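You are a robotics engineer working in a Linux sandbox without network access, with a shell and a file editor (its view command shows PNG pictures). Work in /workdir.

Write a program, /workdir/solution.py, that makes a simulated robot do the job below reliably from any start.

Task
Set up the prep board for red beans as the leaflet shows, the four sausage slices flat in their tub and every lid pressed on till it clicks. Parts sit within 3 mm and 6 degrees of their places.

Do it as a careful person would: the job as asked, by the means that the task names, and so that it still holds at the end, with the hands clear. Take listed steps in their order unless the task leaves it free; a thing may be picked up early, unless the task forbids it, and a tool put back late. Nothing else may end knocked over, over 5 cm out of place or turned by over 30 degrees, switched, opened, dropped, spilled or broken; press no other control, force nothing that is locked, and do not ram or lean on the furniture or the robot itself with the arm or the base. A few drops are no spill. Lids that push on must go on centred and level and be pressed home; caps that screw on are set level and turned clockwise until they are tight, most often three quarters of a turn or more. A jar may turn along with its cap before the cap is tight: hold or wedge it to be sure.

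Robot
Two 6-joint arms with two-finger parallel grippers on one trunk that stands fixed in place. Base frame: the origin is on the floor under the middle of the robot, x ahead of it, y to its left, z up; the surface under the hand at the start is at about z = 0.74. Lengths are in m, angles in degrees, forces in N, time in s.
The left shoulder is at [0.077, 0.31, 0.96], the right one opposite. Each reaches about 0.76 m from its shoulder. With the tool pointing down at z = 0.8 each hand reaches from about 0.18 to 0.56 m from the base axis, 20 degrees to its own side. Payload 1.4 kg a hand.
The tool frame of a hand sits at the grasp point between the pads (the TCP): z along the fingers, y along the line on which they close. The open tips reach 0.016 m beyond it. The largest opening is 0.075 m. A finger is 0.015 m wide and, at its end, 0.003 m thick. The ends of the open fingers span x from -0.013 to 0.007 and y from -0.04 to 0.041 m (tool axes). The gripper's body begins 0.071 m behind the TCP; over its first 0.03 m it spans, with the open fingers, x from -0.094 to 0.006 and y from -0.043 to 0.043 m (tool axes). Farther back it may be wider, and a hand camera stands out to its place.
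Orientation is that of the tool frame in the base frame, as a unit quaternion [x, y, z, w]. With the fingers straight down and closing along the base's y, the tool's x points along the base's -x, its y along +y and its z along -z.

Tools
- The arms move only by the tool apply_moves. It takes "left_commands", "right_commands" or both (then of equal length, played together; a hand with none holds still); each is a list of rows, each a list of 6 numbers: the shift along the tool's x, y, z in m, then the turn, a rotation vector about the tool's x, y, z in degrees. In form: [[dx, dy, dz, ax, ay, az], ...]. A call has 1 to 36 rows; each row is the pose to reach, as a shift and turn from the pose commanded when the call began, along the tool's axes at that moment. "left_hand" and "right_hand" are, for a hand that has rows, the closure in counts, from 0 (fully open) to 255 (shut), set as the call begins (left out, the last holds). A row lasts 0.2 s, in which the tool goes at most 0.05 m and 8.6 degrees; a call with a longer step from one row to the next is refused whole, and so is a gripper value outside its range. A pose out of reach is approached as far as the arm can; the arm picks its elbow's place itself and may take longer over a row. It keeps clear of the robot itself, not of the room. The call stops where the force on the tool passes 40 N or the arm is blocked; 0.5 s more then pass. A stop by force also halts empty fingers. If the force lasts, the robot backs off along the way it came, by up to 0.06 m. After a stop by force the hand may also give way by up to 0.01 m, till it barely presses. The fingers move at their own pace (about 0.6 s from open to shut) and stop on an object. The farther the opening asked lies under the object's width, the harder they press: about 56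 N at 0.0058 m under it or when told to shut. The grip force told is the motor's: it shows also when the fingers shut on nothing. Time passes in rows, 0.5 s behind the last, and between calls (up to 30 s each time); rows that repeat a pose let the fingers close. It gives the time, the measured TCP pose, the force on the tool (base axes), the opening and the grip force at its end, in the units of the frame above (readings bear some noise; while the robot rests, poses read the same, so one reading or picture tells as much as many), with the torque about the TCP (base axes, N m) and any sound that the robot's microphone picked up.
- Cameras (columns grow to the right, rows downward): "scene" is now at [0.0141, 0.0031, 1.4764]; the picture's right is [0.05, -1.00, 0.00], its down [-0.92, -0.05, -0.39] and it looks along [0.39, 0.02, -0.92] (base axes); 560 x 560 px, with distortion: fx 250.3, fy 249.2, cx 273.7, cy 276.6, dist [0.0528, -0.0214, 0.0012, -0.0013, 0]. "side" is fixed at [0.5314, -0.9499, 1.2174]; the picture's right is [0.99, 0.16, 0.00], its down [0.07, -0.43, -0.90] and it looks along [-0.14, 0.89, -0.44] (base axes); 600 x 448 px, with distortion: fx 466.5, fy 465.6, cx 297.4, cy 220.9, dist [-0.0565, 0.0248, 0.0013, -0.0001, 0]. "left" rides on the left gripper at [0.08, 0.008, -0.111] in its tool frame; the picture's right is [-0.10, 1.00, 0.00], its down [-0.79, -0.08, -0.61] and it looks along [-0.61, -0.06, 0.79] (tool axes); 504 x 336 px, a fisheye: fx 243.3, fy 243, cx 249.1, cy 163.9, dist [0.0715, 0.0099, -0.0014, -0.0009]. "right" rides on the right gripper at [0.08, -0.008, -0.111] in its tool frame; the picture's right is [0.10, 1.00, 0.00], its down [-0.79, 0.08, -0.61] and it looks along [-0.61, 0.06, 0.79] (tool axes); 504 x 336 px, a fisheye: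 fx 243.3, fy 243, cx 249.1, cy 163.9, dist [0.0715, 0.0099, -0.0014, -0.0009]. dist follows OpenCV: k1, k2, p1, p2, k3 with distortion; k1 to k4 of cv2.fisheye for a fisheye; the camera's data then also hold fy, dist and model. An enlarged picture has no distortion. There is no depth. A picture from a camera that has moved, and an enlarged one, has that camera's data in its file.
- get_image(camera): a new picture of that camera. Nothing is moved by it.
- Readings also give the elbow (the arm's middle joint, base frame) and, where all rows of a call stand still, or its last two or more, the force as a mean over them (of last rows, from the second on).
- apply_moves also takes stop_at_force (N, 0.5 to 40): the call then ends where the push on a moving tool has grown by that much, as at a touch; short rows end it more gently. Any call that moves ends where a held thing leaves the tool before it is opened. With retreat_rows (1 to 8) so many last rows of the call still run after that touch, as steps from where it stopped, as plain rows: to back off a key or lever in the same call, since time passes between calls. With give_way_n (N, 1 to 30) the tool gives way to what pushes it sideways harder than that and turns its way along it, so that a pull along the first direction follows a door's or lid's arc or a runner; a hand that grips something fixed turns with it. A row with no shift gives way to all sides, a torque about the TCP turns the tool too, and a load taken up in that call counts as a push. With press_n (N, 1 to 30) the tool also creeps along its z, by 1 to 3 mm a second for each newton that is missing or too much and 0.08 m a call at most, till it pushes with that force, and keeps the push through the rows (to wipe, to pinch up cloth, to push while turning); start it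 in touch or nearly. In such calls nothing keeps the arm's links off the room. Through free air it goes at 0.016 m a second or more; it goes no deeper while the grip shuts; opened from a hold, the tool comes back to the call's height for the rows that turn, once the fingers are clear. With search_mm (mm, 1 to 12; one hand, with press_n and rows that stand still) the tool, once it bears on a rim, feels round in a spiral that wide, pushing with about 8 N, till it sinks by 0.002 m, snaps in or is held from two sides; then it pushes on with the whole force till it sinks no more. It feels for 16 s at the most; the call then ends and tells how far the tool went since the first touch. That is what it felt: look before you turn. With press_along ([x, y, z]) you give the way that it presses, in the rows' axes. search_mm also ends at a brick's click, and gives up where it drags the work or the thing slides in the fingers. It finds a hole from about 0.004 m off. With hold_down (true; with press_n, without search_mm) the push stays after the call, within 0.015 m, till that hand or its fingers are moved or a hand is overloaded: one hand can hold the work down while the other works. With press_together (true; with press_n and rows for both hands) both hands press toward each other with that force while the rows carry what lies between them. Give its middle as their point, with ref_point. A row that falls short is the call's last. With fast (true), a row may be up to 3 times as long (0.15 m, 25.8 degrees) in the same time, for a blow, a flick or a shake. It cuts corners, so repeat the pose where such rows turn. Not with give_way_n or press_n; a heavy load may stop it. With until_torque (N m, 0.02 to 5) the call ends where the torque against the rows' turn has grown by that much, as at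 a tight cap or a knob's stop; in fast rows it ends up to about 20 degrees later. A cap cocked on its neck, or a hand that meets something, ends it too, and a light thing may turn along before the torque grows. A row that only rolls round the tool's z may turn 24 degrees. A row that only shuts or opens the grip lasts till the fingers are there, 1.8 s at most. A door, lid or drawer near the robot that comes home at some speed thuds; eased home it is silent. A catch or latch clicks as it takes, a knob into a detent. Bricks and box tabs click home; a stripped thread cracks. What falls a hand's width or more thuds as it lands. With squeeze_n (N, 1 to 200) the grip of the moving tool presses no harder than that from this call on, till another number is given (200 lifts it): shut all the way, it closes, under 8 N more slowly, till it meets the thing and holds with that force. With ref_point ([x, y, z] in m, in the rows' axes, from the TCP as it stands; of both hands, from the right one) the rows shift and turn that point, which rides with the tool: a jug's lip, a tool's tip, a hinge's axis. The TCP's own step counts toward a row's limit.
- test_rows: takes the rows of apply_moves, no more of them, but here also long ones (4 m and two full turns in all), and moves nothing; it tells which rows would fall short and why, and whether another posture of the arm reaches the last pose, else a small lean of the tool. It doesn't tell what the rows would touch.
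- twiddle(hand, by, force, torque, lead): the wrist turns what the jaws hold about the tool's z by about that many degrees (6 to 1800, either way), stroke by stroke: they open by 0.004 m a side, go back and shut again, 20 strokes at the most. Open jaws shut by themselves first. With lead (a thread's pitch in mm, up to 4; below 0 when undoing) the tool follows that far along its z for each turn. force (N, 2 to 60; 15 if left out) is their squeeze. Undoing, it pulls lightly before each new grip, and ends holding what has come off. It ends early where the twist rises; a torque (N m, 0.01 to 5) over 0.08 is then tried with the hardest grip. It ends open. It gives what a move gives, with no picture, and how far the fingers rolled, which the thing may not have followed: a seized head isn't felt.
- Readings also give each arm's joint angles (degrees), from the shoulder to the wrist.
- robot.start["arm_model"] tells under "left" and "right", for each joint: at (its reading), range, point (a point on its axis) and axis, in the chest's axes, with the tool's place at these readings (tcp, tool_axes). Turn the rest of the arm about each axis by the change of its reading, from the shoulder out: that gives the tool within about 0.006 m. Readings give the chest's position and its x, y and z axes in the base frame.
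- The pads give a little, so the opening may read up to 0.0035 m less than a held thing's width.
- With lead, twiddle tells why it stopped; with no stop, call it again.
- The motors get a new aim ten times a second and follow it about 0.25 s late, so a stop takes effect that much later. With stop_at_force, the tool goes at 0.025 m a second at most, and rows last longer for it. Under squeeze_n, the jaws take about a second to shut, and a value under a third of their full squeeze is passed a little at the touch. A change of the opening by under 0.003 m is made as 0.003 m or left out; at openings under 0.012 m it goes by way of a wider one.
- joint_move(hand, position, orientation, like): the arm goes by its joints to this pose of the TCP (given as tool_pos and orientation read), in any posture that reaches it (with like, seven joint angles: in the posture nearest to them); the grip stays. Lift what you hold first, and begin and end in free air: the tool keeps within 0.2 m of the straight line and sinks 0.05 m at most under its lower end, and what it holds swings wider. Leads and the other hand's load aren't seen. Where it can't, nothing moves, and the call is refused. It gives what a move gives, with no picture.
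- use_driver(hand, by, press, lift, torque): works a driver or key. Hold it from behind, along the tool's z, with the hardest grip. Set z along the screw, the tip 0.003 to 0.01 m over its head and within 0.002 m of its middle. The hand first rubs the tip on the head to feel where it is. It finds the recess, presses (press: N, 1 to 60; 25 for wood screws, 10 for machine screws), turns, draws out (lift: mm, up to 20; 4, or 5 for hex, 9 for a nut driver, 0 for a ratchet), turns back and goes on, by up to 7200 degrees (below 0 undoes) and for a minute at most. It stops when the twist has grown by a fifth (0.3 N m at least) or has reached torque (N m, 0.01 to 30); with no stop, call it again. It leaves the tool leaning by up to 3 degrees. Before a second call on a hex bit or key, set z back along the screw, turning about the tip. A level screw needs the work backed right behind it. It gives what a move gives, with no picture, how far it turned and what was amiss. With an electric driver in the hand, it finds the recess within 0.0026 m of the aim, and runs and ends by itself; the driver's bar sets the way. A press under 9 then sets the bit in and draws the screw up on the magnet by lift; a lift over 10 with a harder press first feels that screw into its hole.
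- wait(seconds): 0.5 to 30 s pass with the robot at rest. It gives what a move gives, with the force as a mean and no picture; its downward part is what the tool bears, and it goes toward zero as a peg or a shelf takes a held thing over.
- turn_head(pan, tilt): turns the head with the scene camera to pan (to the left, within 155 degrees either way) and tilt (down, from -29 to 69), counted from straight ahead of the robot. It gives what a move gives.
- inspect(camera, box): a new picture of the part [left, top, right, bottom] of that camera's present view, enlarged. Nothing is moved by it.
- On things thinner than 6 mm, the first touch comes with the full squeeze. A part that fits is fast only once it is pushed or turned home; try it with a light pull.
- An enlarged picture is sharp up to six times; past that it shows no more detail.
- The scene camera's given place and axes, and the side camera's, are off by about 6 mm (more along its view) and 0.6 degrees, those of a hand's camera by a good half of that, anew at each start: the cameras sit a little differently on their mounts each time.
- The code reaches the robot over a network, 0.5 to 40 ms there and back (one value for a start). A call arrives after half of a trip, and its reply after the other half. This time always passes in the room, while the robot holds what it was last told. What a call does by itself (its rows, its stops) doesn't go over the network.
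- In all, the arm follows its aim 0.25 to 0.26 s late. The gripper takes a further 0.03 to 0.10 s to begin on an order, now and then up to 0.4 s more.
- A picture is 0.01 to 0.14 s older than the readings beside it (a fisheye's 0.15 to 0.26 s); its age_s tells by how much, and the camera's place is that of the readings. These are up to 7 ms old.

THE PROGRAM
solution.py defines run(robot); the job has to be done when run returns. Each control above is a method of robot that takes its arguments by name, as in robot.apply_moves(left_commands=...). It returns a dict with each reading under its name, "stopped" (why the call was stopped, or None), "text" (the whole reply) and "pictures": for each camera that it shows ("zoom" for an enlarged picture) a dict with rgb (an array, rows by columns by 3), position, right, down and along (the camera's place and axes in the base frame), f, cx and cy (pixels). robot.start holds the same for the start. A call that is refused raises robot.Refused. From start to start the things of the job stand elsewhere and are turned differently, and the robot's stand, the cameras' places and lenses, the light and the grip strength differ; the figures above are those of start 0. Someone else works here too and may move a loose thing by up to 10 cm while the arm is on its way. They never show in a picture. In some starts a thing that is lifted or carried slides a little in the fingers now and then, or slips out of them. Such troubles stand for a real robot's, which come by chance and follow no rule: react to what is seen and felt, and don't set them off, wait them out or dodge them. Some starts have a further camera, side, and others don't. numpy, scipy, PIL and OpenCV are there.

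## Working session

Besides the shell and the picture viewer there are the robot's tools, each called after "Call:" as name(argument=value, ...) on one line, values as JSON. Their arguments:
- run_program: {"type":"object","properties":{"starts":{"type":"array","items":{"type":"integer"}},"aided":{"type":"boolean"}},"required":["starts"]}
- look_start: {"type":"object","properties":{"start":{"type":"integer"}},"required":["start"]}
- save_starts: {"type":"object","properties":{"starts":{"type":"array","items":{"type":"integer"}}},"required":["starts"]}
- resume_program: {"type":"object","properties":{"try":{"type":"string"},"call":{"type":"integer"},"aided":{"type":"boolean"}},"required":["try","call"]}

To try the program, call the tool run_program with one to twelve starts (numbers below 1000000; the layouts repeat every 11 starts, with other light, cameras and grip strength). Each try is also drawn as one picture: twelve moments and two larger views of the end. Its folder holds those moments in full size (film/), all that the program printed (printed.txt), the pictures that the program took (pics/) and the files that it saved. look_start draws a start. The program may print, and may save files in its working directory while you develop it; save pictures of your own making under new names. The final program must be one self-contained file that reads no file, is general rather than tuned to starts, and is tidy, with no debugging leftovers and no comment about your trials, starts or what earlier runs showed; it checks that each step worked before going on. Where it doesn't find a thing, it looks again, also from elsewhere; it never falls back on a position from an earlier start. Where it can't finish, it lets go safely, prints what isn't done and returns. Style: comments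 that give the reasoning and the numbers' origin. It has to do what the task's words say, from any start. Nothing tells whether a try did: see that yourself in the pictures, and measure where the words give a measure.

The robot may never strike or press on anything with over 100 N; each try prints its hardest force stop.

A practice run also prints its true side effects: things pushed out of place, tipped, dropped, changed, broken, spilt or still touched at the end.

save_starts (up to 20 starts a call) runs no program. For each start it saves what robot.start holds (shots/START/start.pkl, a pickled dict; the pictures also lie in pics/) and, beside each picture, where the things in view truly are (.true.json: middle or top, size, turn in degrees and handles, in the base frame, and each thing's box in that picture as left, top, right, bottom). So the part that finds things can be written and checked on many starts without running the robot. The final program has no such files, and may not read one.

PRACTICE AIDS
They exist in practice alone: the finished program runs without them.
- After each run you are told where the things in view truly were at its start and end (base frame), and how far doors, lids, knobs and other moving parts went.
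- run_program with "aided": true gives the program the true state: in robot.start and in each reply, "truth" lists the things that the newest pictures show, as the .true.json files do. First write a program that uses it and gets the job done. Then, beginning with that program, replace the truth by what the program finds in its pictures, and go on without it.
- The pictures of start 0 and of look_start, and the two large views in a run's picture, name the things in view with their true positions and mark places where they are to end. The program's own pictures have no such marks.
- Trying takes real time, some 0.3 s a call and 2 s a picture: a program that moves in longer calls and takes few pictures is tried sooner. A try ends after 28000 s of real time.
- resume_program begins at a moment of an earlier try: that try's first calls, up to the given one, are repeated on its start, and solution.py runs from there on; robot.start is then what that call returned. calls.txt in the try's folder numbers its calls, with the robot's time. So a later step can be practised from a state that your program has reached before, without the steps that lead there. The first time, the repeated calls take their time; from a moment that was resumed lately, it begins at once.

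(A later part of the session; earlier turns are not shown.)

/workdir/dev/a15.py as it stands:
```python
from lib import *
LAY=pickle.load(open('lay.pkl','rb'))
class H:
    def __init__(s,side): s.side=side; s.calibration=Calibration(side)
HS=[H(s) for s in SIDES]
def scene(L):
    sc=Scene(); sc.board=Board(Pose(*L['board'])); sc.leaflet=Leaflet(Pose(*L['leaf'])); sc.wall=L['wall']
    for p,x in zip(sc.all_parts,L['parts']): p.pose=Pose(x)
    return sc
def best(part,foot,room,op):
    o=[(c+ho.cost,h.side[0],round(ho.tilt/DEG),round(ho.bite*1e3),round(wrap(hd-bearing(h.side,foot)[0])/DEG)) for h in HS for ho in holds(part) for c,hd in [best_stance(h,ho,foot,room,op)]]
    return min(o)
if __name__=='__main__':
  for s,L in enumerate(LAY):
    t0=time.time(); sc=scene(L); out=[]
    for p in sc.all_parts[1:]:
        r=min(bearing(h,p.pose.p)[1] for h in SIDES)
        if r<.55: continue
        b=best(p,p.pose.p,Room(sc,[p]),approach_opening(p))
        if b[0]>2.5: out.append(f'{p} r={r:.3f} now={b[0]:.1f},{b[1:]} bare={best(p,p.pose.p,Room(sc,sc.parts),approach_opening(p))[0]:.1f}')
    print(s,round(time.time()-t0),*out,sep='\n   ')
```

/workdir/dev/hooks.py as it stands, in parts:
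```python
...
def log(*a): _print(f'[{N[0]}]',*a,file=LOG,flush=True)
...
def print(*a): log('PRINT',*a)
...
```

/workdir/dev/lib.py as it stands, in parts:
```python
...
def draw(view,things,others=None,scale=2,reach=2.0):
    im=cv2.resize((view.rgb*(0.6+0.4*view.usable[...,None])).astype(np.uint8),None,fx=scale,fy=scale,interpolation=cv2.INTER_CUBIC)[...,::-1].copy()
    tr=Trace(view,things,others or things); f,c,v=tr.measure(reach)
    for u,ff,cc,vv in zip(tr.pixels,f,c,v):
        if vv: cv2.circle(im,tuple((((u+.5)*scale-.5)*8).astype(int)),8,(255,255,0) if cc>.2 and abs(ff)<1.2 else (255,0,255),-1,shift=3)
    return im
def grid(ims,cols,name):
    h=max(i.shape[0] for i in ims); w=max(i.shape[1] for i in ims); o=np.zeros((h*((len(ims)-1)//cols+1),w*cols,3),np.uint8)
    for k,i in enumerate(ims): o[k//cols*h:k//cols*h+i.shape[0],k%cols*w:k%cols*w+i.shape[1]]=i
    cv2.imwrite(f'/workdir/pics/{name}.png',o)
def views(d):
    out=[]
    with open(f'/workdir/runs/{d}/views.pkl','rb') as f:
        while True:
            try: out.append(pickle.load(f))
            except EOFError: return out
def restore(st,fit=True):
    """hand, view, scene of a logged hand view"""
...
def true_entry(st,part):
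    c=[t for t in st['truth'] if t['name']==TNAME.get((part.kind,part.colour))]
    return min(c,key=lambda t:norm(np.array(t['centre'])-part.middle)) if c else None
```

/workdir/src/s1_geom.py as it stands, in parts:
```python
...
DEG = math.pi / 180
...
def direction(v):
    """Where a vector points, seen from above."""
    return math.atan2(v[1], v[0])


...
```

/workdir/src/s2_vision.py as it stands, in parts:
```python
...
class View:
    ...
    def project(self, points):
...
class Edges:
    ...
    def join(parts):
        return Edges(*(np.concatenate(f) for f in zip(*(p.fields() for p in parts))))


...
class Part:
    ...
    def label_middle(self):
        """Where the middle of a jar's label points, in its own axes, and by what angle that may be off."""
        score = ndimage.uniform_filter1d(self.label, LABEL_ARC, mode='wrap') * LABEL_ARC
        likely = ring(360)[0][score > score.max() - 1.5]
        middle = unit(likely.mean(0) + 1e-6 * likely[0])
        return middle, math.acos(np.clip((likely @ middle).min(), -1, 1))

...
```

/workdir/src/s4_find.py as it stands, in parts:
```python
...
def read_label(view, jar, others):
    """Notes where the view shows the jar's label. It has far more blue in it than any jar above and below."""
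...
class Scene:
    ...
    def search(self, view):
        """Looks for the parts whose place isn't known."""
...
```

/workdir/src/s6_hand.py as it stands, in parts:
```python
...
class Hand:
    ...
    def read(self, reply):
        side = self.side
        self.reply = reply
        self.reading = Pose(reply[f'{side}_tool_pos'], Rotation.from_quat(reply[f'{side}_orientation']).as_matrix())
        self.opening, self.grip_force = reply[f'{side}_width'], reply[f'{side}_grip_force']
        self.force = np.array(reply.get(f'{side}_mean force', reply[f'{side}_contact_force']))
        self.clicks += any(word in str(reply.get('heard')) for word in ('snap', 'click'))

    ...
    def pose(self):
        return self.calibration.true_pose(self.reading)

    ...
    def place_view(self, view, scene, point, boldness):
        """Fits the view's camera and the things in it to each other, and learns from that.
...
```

```bash
cd /workdir; cat src/s7_job.py
```

```text
# ---------------------------------------------------------------------------
# The job
# ---------------------------------------------------------------------------

# Push fits take up to about 25 N; the robot stops by itself at 40 N.
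LID_FORCE = 32
# Enough for the fingertips to carry a part along on the table, and short of denting a slice.
DRAG_FORCE = {'lid': 5, 'slice': 3.3}
# If all goes well, a part takes up to four moves: two stopovers, placing and pressing.
MOST_MOVES, MOST_DRAGS, MOST_SETBACKS = 15, 4, 30


class Job:

    def __init__(self, robot):
        self.robot = robot
        self.scene = Scene()
        self.hands = [Hand(robot, side) for side in SIDES]
        self.out = None  # the hand that is over the table
        self.stance = None  # the last one that it took up
        self.eye = None  # the head camera's true pose
        self.moves, self.drags, self.rescues, self.presses = (collections.Counter() for _ in range(4))

    # --- Getting about -----------------------------------------------------

    def travel(self, hand, goal, opening=None):
        """Brings a hand above goal, the other one out of its way first."""
        if self.out not in (None, hand):
            self.park()
        self.out = hand
        route = plan_route(hand, goal, Room(self.scene, [hand.held]))
        if not route:
            raise Trouble(f'the {hand.side} hand has no free way to {goal.p.round(3)}')
        here = hand.pose
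        if route[0].p[2] > here.p[2] + 0.002:
            # Slowly out of the narrow first, and the fingers move only once they are clear.
            hand.follow([here.shifted(UP * min(rise, route[0].p[2] - here.p[2]))
                         for rise in (0.004, 0.01, 0.02, 0.04, 1)], rest=0)
        hand.arrive(route[1:], opening)

    def park(self):
        if self.out:
            self.travel(self.out, parked(self.out.side))
            self.out = None

    # --- Looking -----------------------------------------------------------

    def head_view(self):
        """The head's whole picture, and a sharper one of the table made of three enlargements."""
        robot = self.robot
        whole = View(robot.get_image(camera='scene')['pictures']['scene'], self.eye)
        pictures = []
        for y in (0.41, 0, -0.41):
            corners = whole.project(np.array([(x, y + dy, z) for x, z in ((0.22, TABLE_Z), (0.83, 0.8))
                                              for dy in (-0.27, 0.27)]))
            box = np.r_[np.maximum(corners.min(0), 0), np.minimum(corners.max(0), whole.size)]
            pictures.append(robot.inspect(camera='scene', box=[int(v) for v in box])['pictures']['zoom'])
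        return whole, stitch(pictures, self.eye)

    def first_survey(self):
        scene = self.scene
        for hand in self.hands:
            hand.send(joint_sweep(hand.side, hand.reading, parked(hand.side)), FULL_OPENING)
        for pan, tilt in ((0, 58), (0, 50), (10, 62), (-10, 62)):
            self.robot.turn_head(pan=pan, tilt=tilt)
            self.robot.wait(seconds=0.5)
            whole, view = self.head_view()
            table = table_tone(view)
            # The head camera's stated pose is worst along its line of sight.
            scene.board = find_board(view, table, spread((0.006, 0.006, 0.012), 0.5 * DEG))
            if scene.board:
                self.eye = whole.pose = view.pose
                scene.leaflet, scene.wall = find_leaflet(view, table), find_wall(whole)
                return scene.search(view)
        raise Trouble('the prep board is not to be seen')

    def survey(self):
        self.park()
        _, view = self.head_view()
        for part in self.scene.review(view):
            # Among the others on the board the head may miss it, so a hand looks closer.
            if part not in self.scene.placed or not self.confirm(part):
                self.scene.forget(part)
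        self.scene.search(view)

    def stand_over(self, hand, azimuth, distance, z, turn, tilt):
        """Brings the hand over the table and returns the point under it. Angles count toward its own side."""
        mirror = SIDES[hand.side] * DEG
        point = arm_base(hand.side) * (1, 1, 0) + rot_z(azimuth * mirror) @ (distance, 0, z)
        self.travel(hand, Pose(point, tool_axes((azimuth + turn) * mirror, tilt * DEG)), FULL_OPENING)
        return np.r_[point[:2], TABLE_Z]

    def calibrate(self, hand):
        """Three views from unlike postures tell the joints' errors apart."""
        for posture in ((-35, 0.40, 0.93, 0, 15), (-30, 0.42, 0.90, 40, 10), (-15, 0.48, 0.90, -25, 35)):
            point = self.stand_over(hand, *posture)
            hand.see_fingers(hand.picture(hand.pose.p, 100))
            hand.place_view(hand.picture(), self.scene, point, 8)

    def seek(self, part):
        """Looks for a part with the head, then with the hands, which see behind things."""
        self.survey()
        for turn, hand, azimuth in itertools.product((0, -40, 40), self.hands, (-40, -15, 10)):
            if part.pose is not None:
                return
            point = self.stand_over(hand, azimuth, 0.38, 0.97, turn, 20)
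            view = hand.picture()
            hand.place_view(view, self.scene, point, 8)
            self.scene.search(view)

    def look(self, hand, target, point, half=140):
        """Takes a picture round a point, where the target has to be unless it is hidden, and learns from it."""
        for boldness in (5, 10, 10):
            view = hand.picture(point, half) if half else hand.picture()
            fit = hand.place_view(view, self.scene, point, boldness)
            there = target is None or fit and (fit.support[target] > 0.3 or fit.seen[target] < 0.12)
            if hand.held:
                hand.see_held(view, self.scene)
            if there and not hand.suspected:
                break
            # From a little higher there are other things in front and behind.
            hand.follow([hand.pose.shifted(UP * 0.02)], rest=5)
        hand.suspected = None
        if not there:
            raise Trouble(f'the {target} is not where it was')
        return view

    def examine(self, part):
        """Brings an empty hand over a part that is in its place, and fits the part to its view.

        Returns the stance, with the fingertips on the part, and the share of its outline that agrees."""
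        scene = self.scene
        room = Room(scene, [part, scene.host(part)] + scene.slices)
        options = by_cost(Stance(hand, Hold(part, tilt, 0.0, 0.0), part.pose.p, room, 0.0)
                          for hand in self.hands for tilt in TILTS if tilt > 0)
        if not options:
            raise Trouble(f'no hand gets at the {part}')
        stance = self.stance = min(options, key=lambda option: option.cost + 0.3 * (option.hand is not self.out))
        self.travel(stance.hand, stance.tool(part.pose.p).shifted(UP * 0.035), FULL_OPENING)
        view = self.look(stance.hand, scene.board, part.top)
        poses, doubt = [part.pose], part.doubt
        if part.kind == 'lid' and part not in scene.clicked:
            # Set on over 3 mm off, a lid rides on the rim with one side, and leans 12 degrees to the other.
            poses += [part.pose.nudged(np.r_[0.004 * low + 0.002 * UP, 12 * DEG * axis]) for low, axis in zip(*ring(8))]
            doubt = spread(0.0012, (1.5 * DEG, 1.5 * DEG, 0))
        fits = []
        for part.pose in poses:
            fits.append((Fit(view, {part: doubt}, scene.things, FIXED, 0).support[part], part.pose))
        support, part.pose = max(fits, key=lambda pair: pair[0] - 0.3 * pair[1].lean)
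        return stance, support

    def confirm(self, part):
        return self.examine(part)[1] > 0.35

    # --- Handling ----------------------------------------------------------

    def take(self, stance, part):
        hand, opening, depth = stance.hand, approach_opening(part), stance.hold.depth
        self.stance = stance
        self.travel(hand, stance.tool(part.pose.p), opening)
        for half in (0, 140, 140, 140):
            self.look(hand, part, part.middle, half)
            hover = stance.tool(part.pose.p).shifted(UP * (depth + 0.012))
            if half and norm(hover.p - hand.pose.p) < 0.005:
                break
            hand.settle(hover, 0.003, rest=3)
        grasp = stance.tool(part.pose.p)
        hand.settle(grasp.shifted(UP * (depth + 0.005)), 0.0018)
        if hand.settle(grasp, 0.0015, 0.005, stop_at_force=8) > 0.45 * depth:
            raise Trouble(f'the fingers did not get down round the {part}')
        hand.held, hand.in_hand = part, hand.pose.inverse() @ part.pose
        gripped = hand.pinch(2 * part.radius) if part.kind == 'slice' else hand.clamp(2 * part.radius)
        # Closing, the fingers push it to their middle.
        hand.in_hand = hand.pose.inverse() @ part.pose
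        hand.in_hand.p[1] = 0
        if not gripped:
            hand.grip(opening)
            hand.held = None
            raise Trouble(f'the fingers did not close on the {part}')

    def line_up(self, stance, target, aim, height):
        """Brings the held part level to this height over aim(), which pictures of the target refine.

        Returns the tool's pose with the part at the aim."""
        hand, part = stance.hand, stance.hand.held
        axes = stance.tool(aim()).R
        self.travel(hand, hand.carrying(axes, aim()))
        self.look(hand, target, aim(), 0)
        for _ in range(3):
            hand.settle(hand.carrying(axes, aim() + UP * (height + 0.006)), 0.003, rest=3)
            self.look(hand, target, aim())
            if norm((part.pose.p - aim())[:2]) < 0.004 and part.pose.lean < 2.5 * DEG:
                break
        hand.settle(hand.carrying(axes, aim() + UP * height), 0.0009, CREEP)
        return hand.carrying(axes, aim())

    def let_go(self, hand, opening):
        part = hand.held
        if hand.has_lost_hold():
            raise Trouble(f'the {part} has left the fingers')
        hand.grip(opening)
        part.pose = Pose((hand.pose @ hand.in_hand).p)
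        hand.held = None

    def set_down(self, stance):
        hand, part = stance.hand, stance.hand.held
        axes = stance.tool(stance.foot).R
        self.travel(hand, hand.carrying(axes, stance.foot))
        self.look(hand, None, stance.foot, 0)
        down = hand.carrying(axes, stance.foot)
        hand.settle(down.shifted(UP * 0.012), 0.002)
        hand.lower(down, 5)
        self.let_go(hand, approach_opening(part))
        part.pose.p[2], part.doubt = TABLE_Z, on_table(0.003)

    def seat(self, stance):
        hand, part, board = stance.hand, stance.hand.held, self.scene.board
        for _ in range(3):
            down = self.line_up(stance, board, lambda: board.seat(part), Board.DEPTH + 0.004)
            if hand.lower(down, 8) < Board.DEPTH / 2:
                return self.let_go(hand, release_opening(part))
        raise Trouble(f'the {part} does not go into its recess')

    def fill_in(self, stance):
        hand, part = stance.hand, stance.hand.held
        tub = self.scene.host(part)
        down = self.line_up(stance, tub, lambda: tub.top, 0.005)
        # Opened inside the tub's mouth, the fingertips would take hold of it.
        tips = down.world([(x, y, TIP) for x in (-0.0045, 0.007) for y in (-0.02, 0.02)])[:, 2].min()
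        hand.settle(down.shifted(UP * (tub.top[2] + 0.0045 - tips)), 0.0009, CREEP)
        self.let_go(hand, release_opening(part))
        if hand.opening < release_opening(part) - 0.002:
            hand.grip(hand.opening - 0.006)

    def put_on(self, stance):
        hand, lid, scene = stance.hand, stance.hand.held, self.scene
        clicks = hand.clicks
        down = self.line_up(stance, scene.host(lid), lambda: scene.goal(lid), LID_RESTING + 0.003)
        hand.lower(down, 6)
        self.let_go(hand, release_opening(lid))
        self.presses[lid] = 0
        if hand.clicks > clicks:
            scene.clicked.append(lid)

    def press_home(self, lid):
        """Presses on the lid's middle with the shut fingertips; held by its rim, it would slip first."""
        scene = self.scene
        self.presses[lid] += 1
        stance, support = self.examine(lid)
        if support < 0.35 and self.presses[lid] == 1:
            raise Trouble(f'the {lid} is not to be seen on its tub')
        if self.presses[lid] > 4:
            # It is taken off and put on anew.
            scene.placed.remove(lid)
            lid.doubt = spread(0.002, (2 * DEG, 2 * DEG, 0))
            return
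        hand, clicks = stance.hand, stance.hand.clicks
        touch = stance.tool(scene.goal(lid))
        hand.grip(0, squeeze_n=40)
        hand.settle(touch.shifted(UP * 0.009), 0.0015)
        try:
            if lid.pose.lean > 5 * DEG or self.presses[lid] > 1:
                # Rubbed round in a circle, a lid that rides on the rim drops over it.
                round_trip = [touch.shifted(0.012 * radial) for radial in np.roll(ring(8)[0], 3 * self.presses[lid], 0)]
                hand.stroke([touch] + round_trip + [round_trip[0], touch], 2.5)
            if lid.pose.lean > 5 * DEG and self.presses[lid] < 3:
                return  # It is looked at again before it is pressed.
            hand.press(touch, LID_FORCE)
        finally:
            if hand.clicks > clicks:
                scene.clicked.append(lid)
            scene.anchor()
        if lid not in scene.clicked:
            raise Trouble(f'the {lid} has not clicked')

    def draw_in(self, drag, part):
        hand = drag.hand
        self.drags[part] += 1
        self.travel(hand, drag.tool(part.pose.p, part.height), FULL_OPENING)
        self.look(hand, part, part.middle)
        hand.grip(0, squeeze_n=40)
        on = drag.tool(part.pose.p, part.height)
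        hand.settle(on.shifted(UP * 0.012), 0.002)
        hand.stroke([on.shifted(drag.pull * share) for share in np.linspace(0, 1, 6)],
                    DRAG_FORCE[part.kind] + 0.4 * self.drags[part])
        part.pose = None
        self.survey()

    # --- The order of things -----------------------------------------------

    def carry(self, part, pick, put):
        scene = self.scene
        self.take(pick, part)
        if not put.for_good:
            return self.set_down(put)
        {'tub': self.seat, 'jar': self.seat, 'slice': self.fill_in, 'lid': self.put_on}[part.kind](put)
        scene.placed.append(part)
        scene.anchor()
        # Only four slices that all lie flat bring the last one to just under the tub's rim.
        if part.kind == 'slice' and all(map(scene.is_done, scene.slices)) and not self.confirm(part):
            scene.forget(part)
            raise Trouble('the last slice does not lie flat on the other three')

    def advance(self, todo):
        """Makes one move that brings one of these parts on."""
        scene, hands = self.scene, self.hands
        for part in todo:
            if part in scene.placed:
                self.moves[part] += 1
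                return self.press_home(part)
        for part in scene.loose:
            # From 0.68 m on, a grasp needs a straight elbow, or the camera nearly on the
            # table. Such parts are drawn in first, while little stands in the arm's way.
            drag = self.drags[part] < MOST_DRAGS and plan_drag(hands, scene, part, 0.68)
            if drag:
                return self.draw_in(drag, part)
        for part in (part for part in todo if part.pose is not None):
            move = plan_move(hands, scene, part)
            rescue = move and move[1].for_good and self.rescues[part] < 3 and plan_rescue(hands, scene, part)
            if rescue:
                self.rescues[part] += 1
                return self.carry(rescue[0], *rescue[1])
            drag = not move and self.drags[part] < MOST_DRAGS and plan_drag(hands, scene, part, 0.6)
            if move or drag:
                self.moves[part] += 1
                return self.draw_in(drag, part) if drag else self.carry(part, *move)
        part = todo[0]
        self.moves[part] += 3
        if part.pose is None:
            return self.seek(part)
        clearing = plan_clearing(hands, scene, part)
        if not clearing:
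            raise Trouble(f'there is no way to bring the {part} to its place')
        self.carry(clearing[0], *clearing[1])

    def pending(self):
        """What is left to do of the first unfinished step of the leaflet."""
        scene = self.scene
        for parts in (scene.tubs, scene.slices, scene.lids, scene.jars):
            todo = [part for part in parts if not scene.is_done(part) and self.moves[part] < MOST_MOVES
                    and scene.host(part) in scene.placed + [None]]
            if todo:
                # The hand reaches over the nearer places, so the farthest is filled first.
                return sorted(todo, key=lambda part: -min(bearing(side, scene.goal(part))[1] for side in SIDES))
        return []

    def free_hand(self):
        """Sets down on a free place whatever the hand still holds."""
        hand = self.out
        if not hand or not hand.held:
            return
        part = hand.held
        hand.send([])
        if hand.has_lost_hold():
            hand.held, part.pose = None, None
            return
        room = Room(self.scene, [part])
        spots = free_spots(room, part)
        for spot in spots[np.argsort(norm(spots - hand.pose.p))]:
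            stance = Stance(hand, self.stance.hold, spot, room, approach_opening(part))
            if stance.cost < stance.hold.cost + part.mishaps[hand.side, stance.hold.tilt] + 1:
                return self.set_down(stance)
        raise Trouble(f'there is no place to set the {part} down')

    def work(self):
        """Does the job, as far as it can be done."""
        self.first_survey()
        # The head checks on everything after each step of the leaflet, and after any trouble.
        step, setbacks, fresh = 'tub', 0, list(self.hands)
        while setbacks < MOST_SETBACKS:
            try:
                if fresh:
                    self.calibrate(fresh.pop())
                    continue
                self.free_hand()
                todo = self.pending()
                if not todo or todo[0].kind != step:
                    self.survey()
                    todo = self.pending()
                    if not todo:
                        return
                    step = todo[0].kind
                self.advance(todo)
            except (Trouble, self.robot.Refused) as trouble:
                print(f'Trouble: {trouble}.')
                step, setbacks = None, setbacks + 1
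                if self.stance:
                    self.stance.blame()

    def withdraw(self):
        """Leaves the hands empty and clear of everything."""
        for _ in range(3):
            try:
                self.free_hand()
                return self.park()
            except (Trouble, self.robot.Refused) as trouble:
                print(f'Trouble: {trouble}.')

    def report(self):
        scene = self.scene
        for part in scene.tubs + scene.slices + scene.lids + scene.jars:
            if not scene.is_done(part):
                lack = 'has not clicked' if part in scene.placed else 'is not in its place'
                print(f'Not done: the {part} {lack}.')


def run(robot):
    job = Job(robot)
    try:
        job.work()
    except (Trouble, robot.Refused, np.linalg.LinAlgError) as trouble:
        print(f'Giving up: {trouble}.')
    job.withdraw()
    job.report()
```

```bash
cd /workdir; grep -n "def take" -A32 src_bak3/s7_job.py; grep -n "SQUEEZE" -r src_bak3 | head; grep -rh "left the tool\|has left\|leaves" runs/0{29,30,31,32}_*/log.txt | cut -c1-220 | sort | uniq -c | sort -rn | head -20; cat dev/sm.py dev/rng.sh dev/ed.py; cat dev/lib.py
```

```text
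156:    def take(self, stance, part):
157-        hand, opening, depth = stance.hand, approach_opening(part), stance.hold.depth
158-        self.stance = stance
159-        self.travel(hand, stance.tool(part.pose.p), opening)
160-        for half in (0, 140, 140, 140):
161-            self.look(hand, part, part.middle, half)
162-            hover = stance.tool(part.pose.p).shifted(UP * (depth + 0.012))
163-            if half and norm(hover.p - hand.pose.p) < 0.005:
164-                break
165-            hand.settle(hover, 0.003, rest=3)
166-        grasp = stance.tool(part.pose.p)
167-        hand.settle(grasp.shifted(UP * (depth + 0.005)), 0.0018)
168-        if hand.settle(grasp, 0.0015, 0.005, stop_at_force=8) > 0.45 * depth:
169-            raise Trouble(f'the fingers did not get down round the {part}')
170-        hand.held, hand.in_hand = part, hand.pose.inverse() @ part.pose
171-        hand.grip(0, 7, squeeze_n=SQUEEZE[part.kind])
172-        # Closing, the fingers push it to their middle.
173-        hand.in_hand = hand.pose.inverse() @ part.pose
174-        hand.in_hand.p[1] = 0
175-        if abs(hand.opening - 2 * part.radius) > 0.005:
176-            hand.grip(opening)
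177-            hand.held = None
178-            raise Trouble(f'the fingers did not close on the {part}')
179-
180-    def line_up(self, stance, target, aim, height):
181-        """Brings the held part level to this height over aim(), which pictures of the target refine.
182-
183-        Returns the tool's pose with the part at the aim."""
184-        hand, part = stance.hand, stance.hand.held
185-        axes = stance.tool(aim()).R
186-        self.travel(hand, hand.carrying(axes, aim()))
187-        self.look(hand, target, aim(), 0)
188-        for _ in range(3):
src_bak3/s7_job.py:6:SQUEEZE = {'tub': 15, 'jar': 15, 'lid': 15, 'slice': 4}
src_bak3/s7_job.py:171:        hand.grip(0, 7, squeeze_n=SQUEEZE[part.kind])
      2 [244] PRINT Trouble: the right hand stopped in row 4 (right hand): the held thing left the tool.
      2 [224] PRINT Trouble: the right hand stopped in row 4 (right hand): the held thing left the tool.
      2 [141] PRINT Trouble: the right hand stopped in row 5 (right hand): the held thing left the tool.
      1 [89] PRINT Trouble: the left hand stopped in row 4 (left hand): the held thing left the tool.
      1 [71] PRINT Trouble: the right hand stopped in row 15 (right hand): the held thing left the tool.
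      1 [532] PRINT Trouble: the left hand stopped in row 8 (left hand): the held thing left the tool.
      1 [515] PRINT Trouble: the right hand stopped in row 9 (right hand): the held thing left the tool.
      1 [473] PRINT Trouble: the right hand stopped in row 5 (right hand): the held thing left the tool.
      1 [453] PRINT Trouble: the right hand stopped in row 3 (right hand): the held thing left the tool.
      1 [433] PRINT Trouble: the right hand stopped in row 3 (right hand): the held thing left the tool.
      1 [424] PRINT Trouble: the left hand stopped in row 6 (left hand): the held thing left the tool.
      1 [412] PRINT Trouble: the right hand stopped in row 5 (right hand): the held thing left the tool.
      1 [371] PRINT Trouble: the left hand stopped in row 4 (left hand): the held thing left the tool.
      1 [351] PRINT Trouble: the left hand stopped in row 4 (left hand): the held thing left the tool.
      1 [338] PRINT Trouble: the right hand stopped in row 6 (right hand): the held thing left the tool.
      1 [329] PRINT Trouble: the left hand stopped in row 5 (left hand): the held thing left the tool.
      1 [319] PRINT Trouble: the right hand stopped in row 5 (right hand): the held thing left the tool.
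      1 [300] PRINT Trouble: the right hand stopped in row 5 (right hand): the held thing left the tool.
      1 [280] PRINT Trouble: the right hand stopped in row 4 (right hand): the held thing left the tool.
      1 [269] PRINT Trouble: the right hand stopped in row 5 (right hand): the held thing left the tool.
# short summary of runs
import sys,re,glob
for d in sys.argv[1:]:
  for d in sorted(glob.glob(f'/workdir/runs/{d}*')):
    L=open(d+'/log.txt').read().split('\n'); print('==',d.split('/')[-1],L[-2][:200])
    o=[]
    for l in L:
        n=l.split(' ')[0]
        if re.search('PRINT|FORGET|SEEK|SUSPECT|REVIEW|Traceback|Error|HEARD',l): o.append(l[:75])
        elif 'STROKE' in l or 'DRAW_IN' in l: o.append(n+l.split()[1][:4])
        elif 'examined' in l: o.append(n+'ex '+l.split()[2][:3]+' '+re.search(r'support (\S+ lean \d+)',l).group(1).replace(' lean ','/')+' '+(re.search(r'tilt (\d+)$',l) or [0,'?'])[1])
        elif 'lower' in l and 'lid' in l: o.append(n+'low '+l.split()[-1])
    o=[re.sub(r' +',' ',x.replace('PRINT Trouble: the','T').replace('Not done','ND')) for x in o if 'Not done' not in x]
    print('; '.join(o)[:1300])
#!/bin/bash
awk -v a=$2 -v b=$3 '{n=substr($1,2)+0} n>=a&&n<=b' /workdir/runs/$1/log.txt | grep -v "${4:-zzzz}" | sed -E 's/err=\[[^]]*\] //; s/ +/ /g; s/.pace.: //; s/.lag.: 0.022,? ?//; s/nearest old.*//; s/ op=None//; s/ t=[0-9.]+//; s/.stop_at_force.: /F/; s/.rest.: /r/' | cut -c1-${5:-170}; echo
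def edit(path,*pairs):
    s=open(path).read()
    for a,b in pairs:
        assert s.count(a)==1,(path,s.count(a),a)
        s=s.replace(a,b)
    open(path,'w').write(s)
def between(path,a,b,new):
    s=open(path).read(); assert s.count(a)==1,(a,s.count(a)); i=s.index(a); j=s.index(b,i+1) if b else len(s)
    open(path,'w').write(s[:i]+new+s[j:])
import glob,pickle,json,sys,time
for _f in sorted(glob.glob('/workdir/src/s*.py')): exec(compile(open(_f).read(),_f,'exec'))
np.set_printoptions(precision=4,suppress=True,linewidth=200)
NAMES={'celery tub':('tub','yellow'),'pepper tub':('tub','green'),'onion tub':('tub','white'),'sausage tub':('tub','red'),'cajun seasoning jar':('jar','orange'),'black pepper jar':('jar','black'),'bouillon jar':('jar','yellow'),'thyme jar':('jar','brown'),'thick sausage slice':('slice','meat')}
def truth_things(s):
    T={}
    for f in glob.glob(f'/workdir/shots/{s}/pics/*.true.json'):
        for t in json.load(open(f))['things']: T[(t['name'],tuple(t['centre']))]=t
    out=[]
    for t in T.values():
        c=np.array(t['centre'])
        if t['name']=='prep board': out.insert(0,Board(Pose(c+[0,0,.011],rot_z(t['yaw']*DEG))))
        elif t['name'] in NAMES: out.append(Part(*NAMES[t['name']],Pose(c-[0,0,t['size'][2]/2])))
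    return out
def draw(view,things,others=None,scale=2,reach=2.0):
    im=cv2.resize((view.rgb*(0.6+0.4*view.usable[...,None])).astype(np.uint8),None,fx=scale,fy=scale,interpolation=cv2.INTER_CUBIC)[...,::-1].copy()
    tr=Trace(view,things,others or things); f,c,v=tr.measure(reach)
    for u,ff,cc,vv in zip(tr.pixels,f,c,v):
        if vv: cv2.circle(im,tuple((((u+.5)*scale-.5)*8).astype(int)),8,(255,255,0) if cc>.2 and abs(ff)<1.2 else (255,0,255),-1,shift=3)
    return im
def grid(ims,cols,name):
    h=max(i.shape[0] for i in ims); w=max(i.shape[1] for i in ims); o=np.zeros((h*((len(ims)-1)//cols+1),w*cols,3),np.uint8)
    for k,i in enumerate(ims): o[k//cols*h:k//cols*h+i.shape[0],k%cols*w:k%cols*w+i.shape[1]]=i
    cv2.imwrite(f'/workdir/pics/{name}.png',o)
def views(d):
    out=[]
    with open(f'/workdir/runs/{d}/views.pkl','rb') as f:
        while True:
            try: out.append(pickle.load(f))
            except EOFError: return out
def restore(st,fit=True):
    """hand, view, scene of a logged hand view"""
    sc=Scene()
    for p,s in zip(sc.all_parts,st['parts']):
        if s is not None: p.pose=Pose(s[0],s[1]); p.doubt=s[2]
    sc.board=Board(Pose(*st['board'][:2])); sc.leaflet=st['leaflet'] and Leaflet(Pose(*st['leaflet'])); sc.wall=st['wall']
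    h=Hand.__new__(Hand); h.side=st['side']; h.calibration=c=Calibration(h.side); c.state,c.doubt=st['cal'][0].copy(),st['cal'][1].copy(); c.last_view=Pose(*st['cal'][2:])
    h.reading=Pose(*st['reading']); h.mount=Pose(*st['mount']); h.mount_doubt=st['mount_doubt']; h.opening=st['opening']; h.suspected=None
    h.held=None if st['held'] is None else sc.all_parts[st['held']]; h.in_hand=st['in_hand'] and Pose(*st['in_hand'])
    L=st['lens']; v=View(dict(rgb=cv2.imdecode(st['png'],1),f=L['focal'][0],fy=L['focal'][1],cx=L['centre'][0],cy=L['centre'][1],model=L['model'],dist=L['dist'],position=[0,0,0],right=[1,0,0],down=[0,1,0],along=[0,0,1]))
    f=None
    if fit:
        f=h.place_view(v,sc,st['point'],8)
        if h.held: h.see_held(v,sc)
    return h,v,sc,f
def load(f):
    d=json.load(open(f[:-4]+'.json')); d['rgb']=cv2.imread(f)[...,::-1].copy(); return d
TNAME={v:k for k,v in NAMES.items()}
def true_entry(st,part):
    c=[t for t in st['truth'] if t['name']==TNAME.get((part.kind,part.colour))]
    return min(c,key=lambda t:norm(np.array(t['centre'])-part.middle)) if c else Nonegrep: runs/030_*/log.txt: No such file or directory
grep: runs/031_*/log.txt: No such file or directory
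```

```bash
cd /workdir; cat dev/b4.py; cat dev/k1.py; cat dev/t1.py; ls runs | tail -40
```

```text
from lib import *
R=[];C=collections.defaultdict(list)
for d in sys.argv[1:]:
    for st in views(d):
        S=Scene(); near=[i for i,p in enumerate(S.all_parts) if p.kind=='jar' and st['parts'][i] is not None and norm(st['parts'][i][0]-st['point'])<.12]
        if not near: continue
        h,v,sc,f=restore(st,False); f=h.place_view(v,sc,st['point'],8)
        if not f: continue
        for j in sc.jars:
            if j is h.held: continue
            if j.pose is None or f.support[j]<.6 or f.seen[j]<.5 or norm(j.pose.p-v.pose.p)>.3: continue
            t=true_entry(st,j)
            if not t or t['tilt']>3: continue
            read_label(v,j,sc.things); m,db=j.label_middle(); by=[x['yaw'] for x in st['truth'] if x['name']=='prep board']
            err=wrap(direction(j.pose.R@m)-(t['yaw']-90)*DEG)/DEG
            R.append((db/DEG,err,norm(j.pose.p-v.pose.p),v.model=='fisheye'))
            if abs(err)>db/DEG+4: print(d,st['n'],j,round(db/DEG,1),round(err,1),'dist',round(R[-1][2],2))
            col,w=scan_side(v,j,sc.things,(.0465,.038,.0095,.018)); T=tone(col)
            if w.sum()>25: C[j.colour].append(np.r_[w@(T[0]-T[1]),w@(T[2]-T[3])]/w.sum())
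R=np.array(R); pickle.dump((R,dict(C)),open('b4.pkl','wb'))
for lo,hi in ((0,2),(2,3),(3,5),(5,10),(10,30),(30,200)):
    r=R[(R[:,0]>=lo)&(R[:,0]<hi)]
    if len(r): print(lo,hi,len(r),np.percentile(abs(r[:,1]),[50,90,99]).round(1))
for k,c in C.items(): c=np.array(c); print(k,len(c),c.mean(0).round(2),c.std(0).round(2))
# kinematic dry run of the whole job's planning
from a15 import *
import random
EPS=[0]
class R:
    class Refused(Exception): pass
class KH(H):
    held=None; load=np.zeros((0,3))
class KJ(Job):
    def __init__(s,sc,rng):
        s.robot=R; s.scene=sc; s.hands=[KH(d) for d in SIDES]; s.out=None; s.stance=None; s.L=[]; s.n=0; s.worst=[]
        for h in s.hands:
            h.calibration.state[:6]=rng.normal(0,1.5*DEG,6)*[.5,0,0,0,1,1]+EPS[0]*DEG*np.array([0,.25,0,.75,0,0]); h.calibration.state[10:13]=np.array([.003,0,.0013])*EPS[0]; h.pose=parked(h.side)
        s.moves,s.drags,s.rescues,s.presses=(collections.Counter() for _ in range(4))
    def travel(s,h,goal,opening=None):
        if s.out not in (None,h): s.park()
        s.out=h
        if not plan_route(h,goal,Room(s.scene,[h.held])): raise Trouble(f'no route {h.side} {goal.p}')
        h.pose=goal
    def first_survey(s): pass
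    def calibrate(s,h): pass
    def survey(s): s.park()
    def free_hand(s):
        if s.out and s.out.held: s.out.held=None; s.out.load=np.zeros((0,3))
    def confirm(s,p): return True
    def note(s,tag,st,part):
        c=st.cost/(2 if st.for_good else 1)
        if c>2.9: s.L.append(f'{tag} {part} c{c:.1f} t{round(st.hold.tilt/DEG)}')
    def take(s,st,part):
        h=st.hand; s.stance=st; s.travel(h,st.tool(part.pose.p)); s.n+=1; s.note('take',st,part)
        h.held=part; h.load=Part(part.kind,part.colour,h.pose.inverse()@part.pose).hull()
    def set_down(s,st):
        h=st.hand; p=h.held; s.travel(h,st.tool(st.foot)); s.note('put',st,p); p.pose=Pose(st.foot); h.held=None; h.load=np.zeros((0,3))
    seat=fill_in=put_on=set_down
    def press_home(s,lid):
        room=Room(s.scene,[lid,s.scene.host(lid)]+s.scene.slices)
        if not by_cost(Stance(h,Hold(lid,t,0,0),lid.pose.p,room,0) for h in s.hands for t in TILTS if t>0): raise Trouble('press')
        s.scene.clicked.append(lid)
    def draw_in(s,d,p):
        s.drags[p]+=1; s.travel(d.hand,d.tool(p.pose.p,p.height)); p.pose=p.pose.shifted(d.pull*.85); s.L.append(f'drag {p}')
import lib
def dry(sc,seed):
    j=KJ(sc,np.random.default_rng(seed)); T=[]
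    lib.print=lambda m:T.append(m[9:70])
    t0=time.time(); j.work(); del lib.print
    return f"n{j.n} resc{sum(j.rescues.values())} {time.time()-t0:.0f}s {j.L} {collections.Counter(T) or ''} LEFT {[str(p) for p in sc.all_parts[1:] if not sc.is_done(p)]}"
if __name__=='__main__':
    for seed in map(int,sys.argv[1:]):
        EPS[0]=seed
        for s,L in enumerate(LAY): print(s,seed,dry(scene(L),abs(seed)*100+s),flush=True)
# head search regression on the 11 layouts
from lib import *
for s in range(11):
    o=pickle.load(open(f'../runs/006_start{s}/out.pkl','rb'))
    v=stitch(o['zoom']); tab=table_tone(v); sc=Scene(); sc.board=find_board(v,tab); sc.leaflet=find_leaflet(v,tab); sc.wall=find_wall(View(o['full'])); sc.search(v)
    L=pickle.load(open('lay.pkl','rb'))[s]
    bad=[(str(p),None if p.pose is None else p.pose.p) for p,x in zip(sc.all_parts,L['parts']) if p.pose is None or min(norm(p.pose.p-y) for q,y in zip(sc.all_parts,L['parts']) if (q.kind,q.colour)==(p.kind,p.colour))>.004]
    print(s,bad,[str(p) for p in sc.review(v)],flush=True)
016_start3
017_start12
017_start20
018_start12
018_start20
019_start12
020_start0
021_start12
022_start12
023_start11
023_start12
023_start16
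023_start21
024_start16
025_start16
026_start16
027_start16
028_start11
028_start21
028_start33
028_start34
028_start35
029_start11
029_start16
029_start40
029_start41
029_start42
029_start43
029_start45
029_start46
030_start46
031_start46
032_start43
032_start45
032_start46
032_start47
032_start48
032_start50
033_start50
034_start50
```

```bash
cd /workdir/runs; for d in 02[2-9]_* 032_*; do [ -f $d/log.txt ] && python3 - $d <<'E'
import sys,re
L=open(sys.argv[1]+'/log.txt').read().split('\n')
for i,l in enumerate(L):
    if 'left the tool' in l or 'has left the fingers' in l:
        j=max(k for k in range(i) if 'TAKE' in L[k])
        g=[k for k in range(j,i) if 'op=0 ' in L[k]]
        sends=[re.search(r't=([\d.]+).* z=([\d.]+)',L[k]).groups() for k in range(g[0] if g else i,i) if ' send ' in L[k]]
        nxt=[re.sub(r'nearest.*','',L[k])[7:] for k in range(i-1,min(i+40,len(L))) if 'TRUE new' in L[k]][:1]
        print(sys.argv[1],l.split()[0],re.search(r'row \d+|fingers',l).group(0),' '.join(L[j].split()[2:7]),'sends',len(sends),sends[:1],sends[-1:],nxt)
E
done
```

```text
029_start40 [424] row 6 yellow jar left tilt 18 sends 2 [('801.4', '0.7927')] [('802.4', '0.7927')] ['  TRUE new place bouillon jar [0.602, 0.381, 0.758] tilt 90 ']
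032_start43 [153] row 3 sausage slice right tilt 29 sends 0 [] [] ['  TRUE new place thick sausage slice [0.418, -0.144, 0.837] tilt 0 ']
032_start43 [173] row 4 sausage slice right tilt 34 sends 0 [] [] ['  TRUE new place thick sausage slice [0.394, -0.133, 0.835] tilt 0 ']
032_start43 [206] row 4 sausage slice right tilt 29 sends 0 [] [] ['  TRUE new place thick sausage slice [0.293, 0.109, 0.835] tilt 0 ']
032_start43 [226] row 4 sausage slice right tilt 34 sends 0 [] [] ['  TRUE new place thick sausage slice [0.539, -0.033, 0.84] tilt 1 ']
032_start43 [269] row 5 sausage slice right tilt 29 sends 0 [] [] ['  TRUE new place thick sausage slice [0.495, -0.302, 0.835] tilt 0 ']
032_start45 [89] row 4 sausage slice left tilt 46 sends 0 [] [] [' TRUE new place thick sausage slice [0.694, 0.163, 0.828] tilt 0 ']
032_start45 [155] row 3 sausage slice right tilt 38 sends 0 [] [] ['  TRUE new place thick sausage slice [0.428, -0.407, 0.829] tilt 0 ']
032_start45 [177] row 4 sausage slice right tilt 42 sends 0 [] [] ['  TRUE new place thick sausage slice [0.428, -0.407, 0.829] tilt 0 ']
032_start45 [215] row 5 sausage slice left tilt 38 sends 0 [] [] ['  TRUE new place thick sausage slice [0.356, -0.111, 0.836] tilt 0 ']
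032_start45 [235] row 2 sausage slice left tilt 42 sends 0 [] [] ['  TRUE new place thick sausage slice [0.437, -0.302, 1.296] tilt 38 ']
032_start45 [258] row 5 sausage slice right tilt 42 sends 0 [] [] ['  TRUE new place thick sausage slice [0.438, -0.299, 1.302] tilt 39 ']
032_start45 [319] row 5 sausage slice right tilt 38 sends 0 [] [] ['  TRUE new place thick sausage slice [0.483, -0.317, 0.835] tilt 180 ']
032_start46 [71] row 15 green tub right tilt 24 sends 3 [('157.0', '0.7987')] [('160.4', '0.8870')] [' TRUE new place pepper tub [0.453, -0.028, 0.792] tilt 0 ']
032_start46 [338] row 6 sausage slice right tilt 38 sends 0 [] [] ['  TRUE new place thick sausage slice [0.662, -0.118, 0.833] tilt 0 ']
032_start46 [412] row 5 sausage slice right tilt 10 sends 0 [] [] ['  TRUE new place thick sausage slice [0.515, -0.517, 0.836] tilt 0 ']
032_start46 [433] row 3 sausage slice right tilt 0 sends 0 [] [] ['  TRUE new place thick sausage slice [0.495, -0.415, 0.746] tilt 0 ']
032_start46 [453] row 3 sausage slice right tilt 18 sends 0 [] [] ['  TRUE new place thick sausage slice [0.495, -0.415, 0.746] tilt 0 ']
032_start46 [473] row 5 sausage slice right tilt -12 sends 0 [] [] ['  TRUE new place thick sausage slice [0.494, -0.416, 0.835] tilt 0 ']
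032_start47 [141] row 5 sausage slice right tilt 38 sends 0 [] [] ['  TRUE new place thick sausage slice [0.584, -0.353, 0.83] tilt 0 ']
032_start47 [515] row 9 brown jar right tilt 29 sends 2 [('1062.6', '0.7917')] [('1063.5', '0.7918')] ['  TRUE new place thyme jar [0.396, 0.228, 0.758] tilt 90 ']
032_start48 [168] row 3 sausage slice left tilt 34 sends 0 [] [] ['  TRUE new place thick sausage slice [0.385, -0.145, 0.83] tilt 0 ']
032_start48 [183] row 5 sausage slice right tilt 38 sends 0 [] [] ['  TRUE new place thick sausage slice [0.464, -0.403, 0.835] tilt 0 ']
032_start48 [224] row 4 sausage slice right tilt 38 sends 0 [] [] ['  TRUE new place thick sausage slice [0.648, -0.153, 0.833] tilt 0 ']
032_start48 [244] row 4 sausage slice right tilt 34 sends 0 [] [] ['  TRUE new place thick sausage slice [0.598, -0.148, 0.835] tilt 0 ']
032_start48 [264] row 5 sausage slice right tilt 42 sends 0 [] [] ['  TRUE new place thick sausage slice [0.597, -0.146, 0.833] tilt 0 ']
032_start48 [329] row 5 sausage slice left tilt 34 sends 0 [] [] ['  TRUE new place thick sausage slice [0.538, 0.299, 0.831] tilt 180 ']
032_start48 [351] row 4 sausage slice left tilt 38 sends 0 [] [] ['  TRUE new place thick sausage slice [0.463, 0.234, 0.83] tilt 180 ']
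032_start48 [371] row 4 sausage slice left tilt 29 sends 0 [] [] ['  TRUE new place thick sausage slice [0.582, 0.293, 0.832] tilt 180 ']
032_start48 [532] row 8 brown jar left tilt 42 sends 2 [('1096.2', '0.7929')] [('1097.1', '0.7929')] ['  TRUE new place thyme jar [0.637, 0.361, 0.768] tilt 0 ']
032_start50 [141] row 5 sausage slice right tilt 18 sends 0 [] [] ['  TRUE new place thick sausage slice [0.364, -0.514, 0.836] tilt 0 ']
032_start50 [161] row 3 sausage slice right tilt -12 sends 0 [] [] []
032_start50 [182] row 4 sausage slice right tilt 0 sends 0 [] [] []
032_start50 [202] row 5 sausage slice right tilt 24 sends 0 [] [] []
032_start50 [224] row 4 sausage slice right tilt 10 sends 0 [] [] ['  TRUE new place thick sausage slice [0.36, -0.42, 0.746] tilt 0 ']
032_start50 [244] row 4 sausage slice right tilt 29 sends 0 [] [] ['  TRUE new place thick sausage slice [0.36, -0.42, 0.746] tilt 0 ']
032_start50 [280] row 4 sausage slice right tilt -12 sends 0 [] [] ['  TRUE new place thick sausage slice [0.255, -0.302, 0.838] tilt 0 ']
032_start50 [300] row 5 sausage slice right tilt 0 sends 0 [] [] ['  TRUE new place thick sausage slice [0.261, -0.297, 0.837] tilt 0 ']
```

```bash
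cd /workdir/dev; cat > b5.py <<'E'
from lib import *
ims=[]
for st in views('029_start16'):
    if st['n'] not in (129,203,258): continue
    h,v,sc,f=restore(st,False); f=h.place_view(v,sc,st['point'],8)
    j=sc.jars[3]; t=true_entry(st,j); read_label(v,j,sc.things); m,db=j.label_middle()
    print(st['n'],t['yaw'],direction(m)/DEG,db/DEG,f.support[j],f.seen[j],v.model, direction(v.pose.p-j.pose.p)/DEG)
    print(np.round(j.label[::8],1))
    im=draw(v,[j],sc.things,2); c=(v.project(j.middle)*2).astype(int); ims.append(im[max(0,c[1]-150):c[1]+150,max(0,c[0]-150):c[0]+150])
grid(ims,3,'a')
E
python3 b5.py
```

```text
129 -134.0 -179.5000010000498 1.0000010033327784 0.6333333333333333 0.7894736842105263 None 135.9192014359679
[ 0.   0.   0.   0.   0.   0.   0.   0.   0.   0.   0.   0.   0.  -0.8  1.   1.   1.   1.   1.   1.   1.   0.8  0.5  0.2  0.   0.   0.   0.   0.   0.   0.   0.   0.   0.   0.   0.   0.   0.   0.
  0.   0.   0.   0.   0.   0. ]
203 -134.0 173.4999989999502 1.0000010033324138 0.6176470588235294 0.8947368421052632 None 132.53173280864402
[0.  0.  0.  0.  0.  0.  0.  0.  0.  0.  0.  0.  0.  0.9 1.  1.  1.  1.  1.  1.  0.9 0.6 0.3 0.  0.  0.  0.  0.  0.  0.  0.  0.  0.  0.  0.  0.  0.  0.  0.  0.  0.  0.  0.  0.  0. ]
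258 -134.0 -179.5000010000498 1.0000010033327784 0.6666666666666666 0.7894736842105263 None 134.72498478954773
[ 0.   0.   0.   0.   0.   0.   0.   0.   0.   0.   0.   0.   0.  -0.8  1.   1.   1.   1.   1.   1.   1.   0.7  0.4  0.1  0.   0.   0.   0.   0.   0.   0.   0.   0.   0.   0.   0.   0.   0.   0.
  0.   0.   0.   0.   0.   0. ]
```

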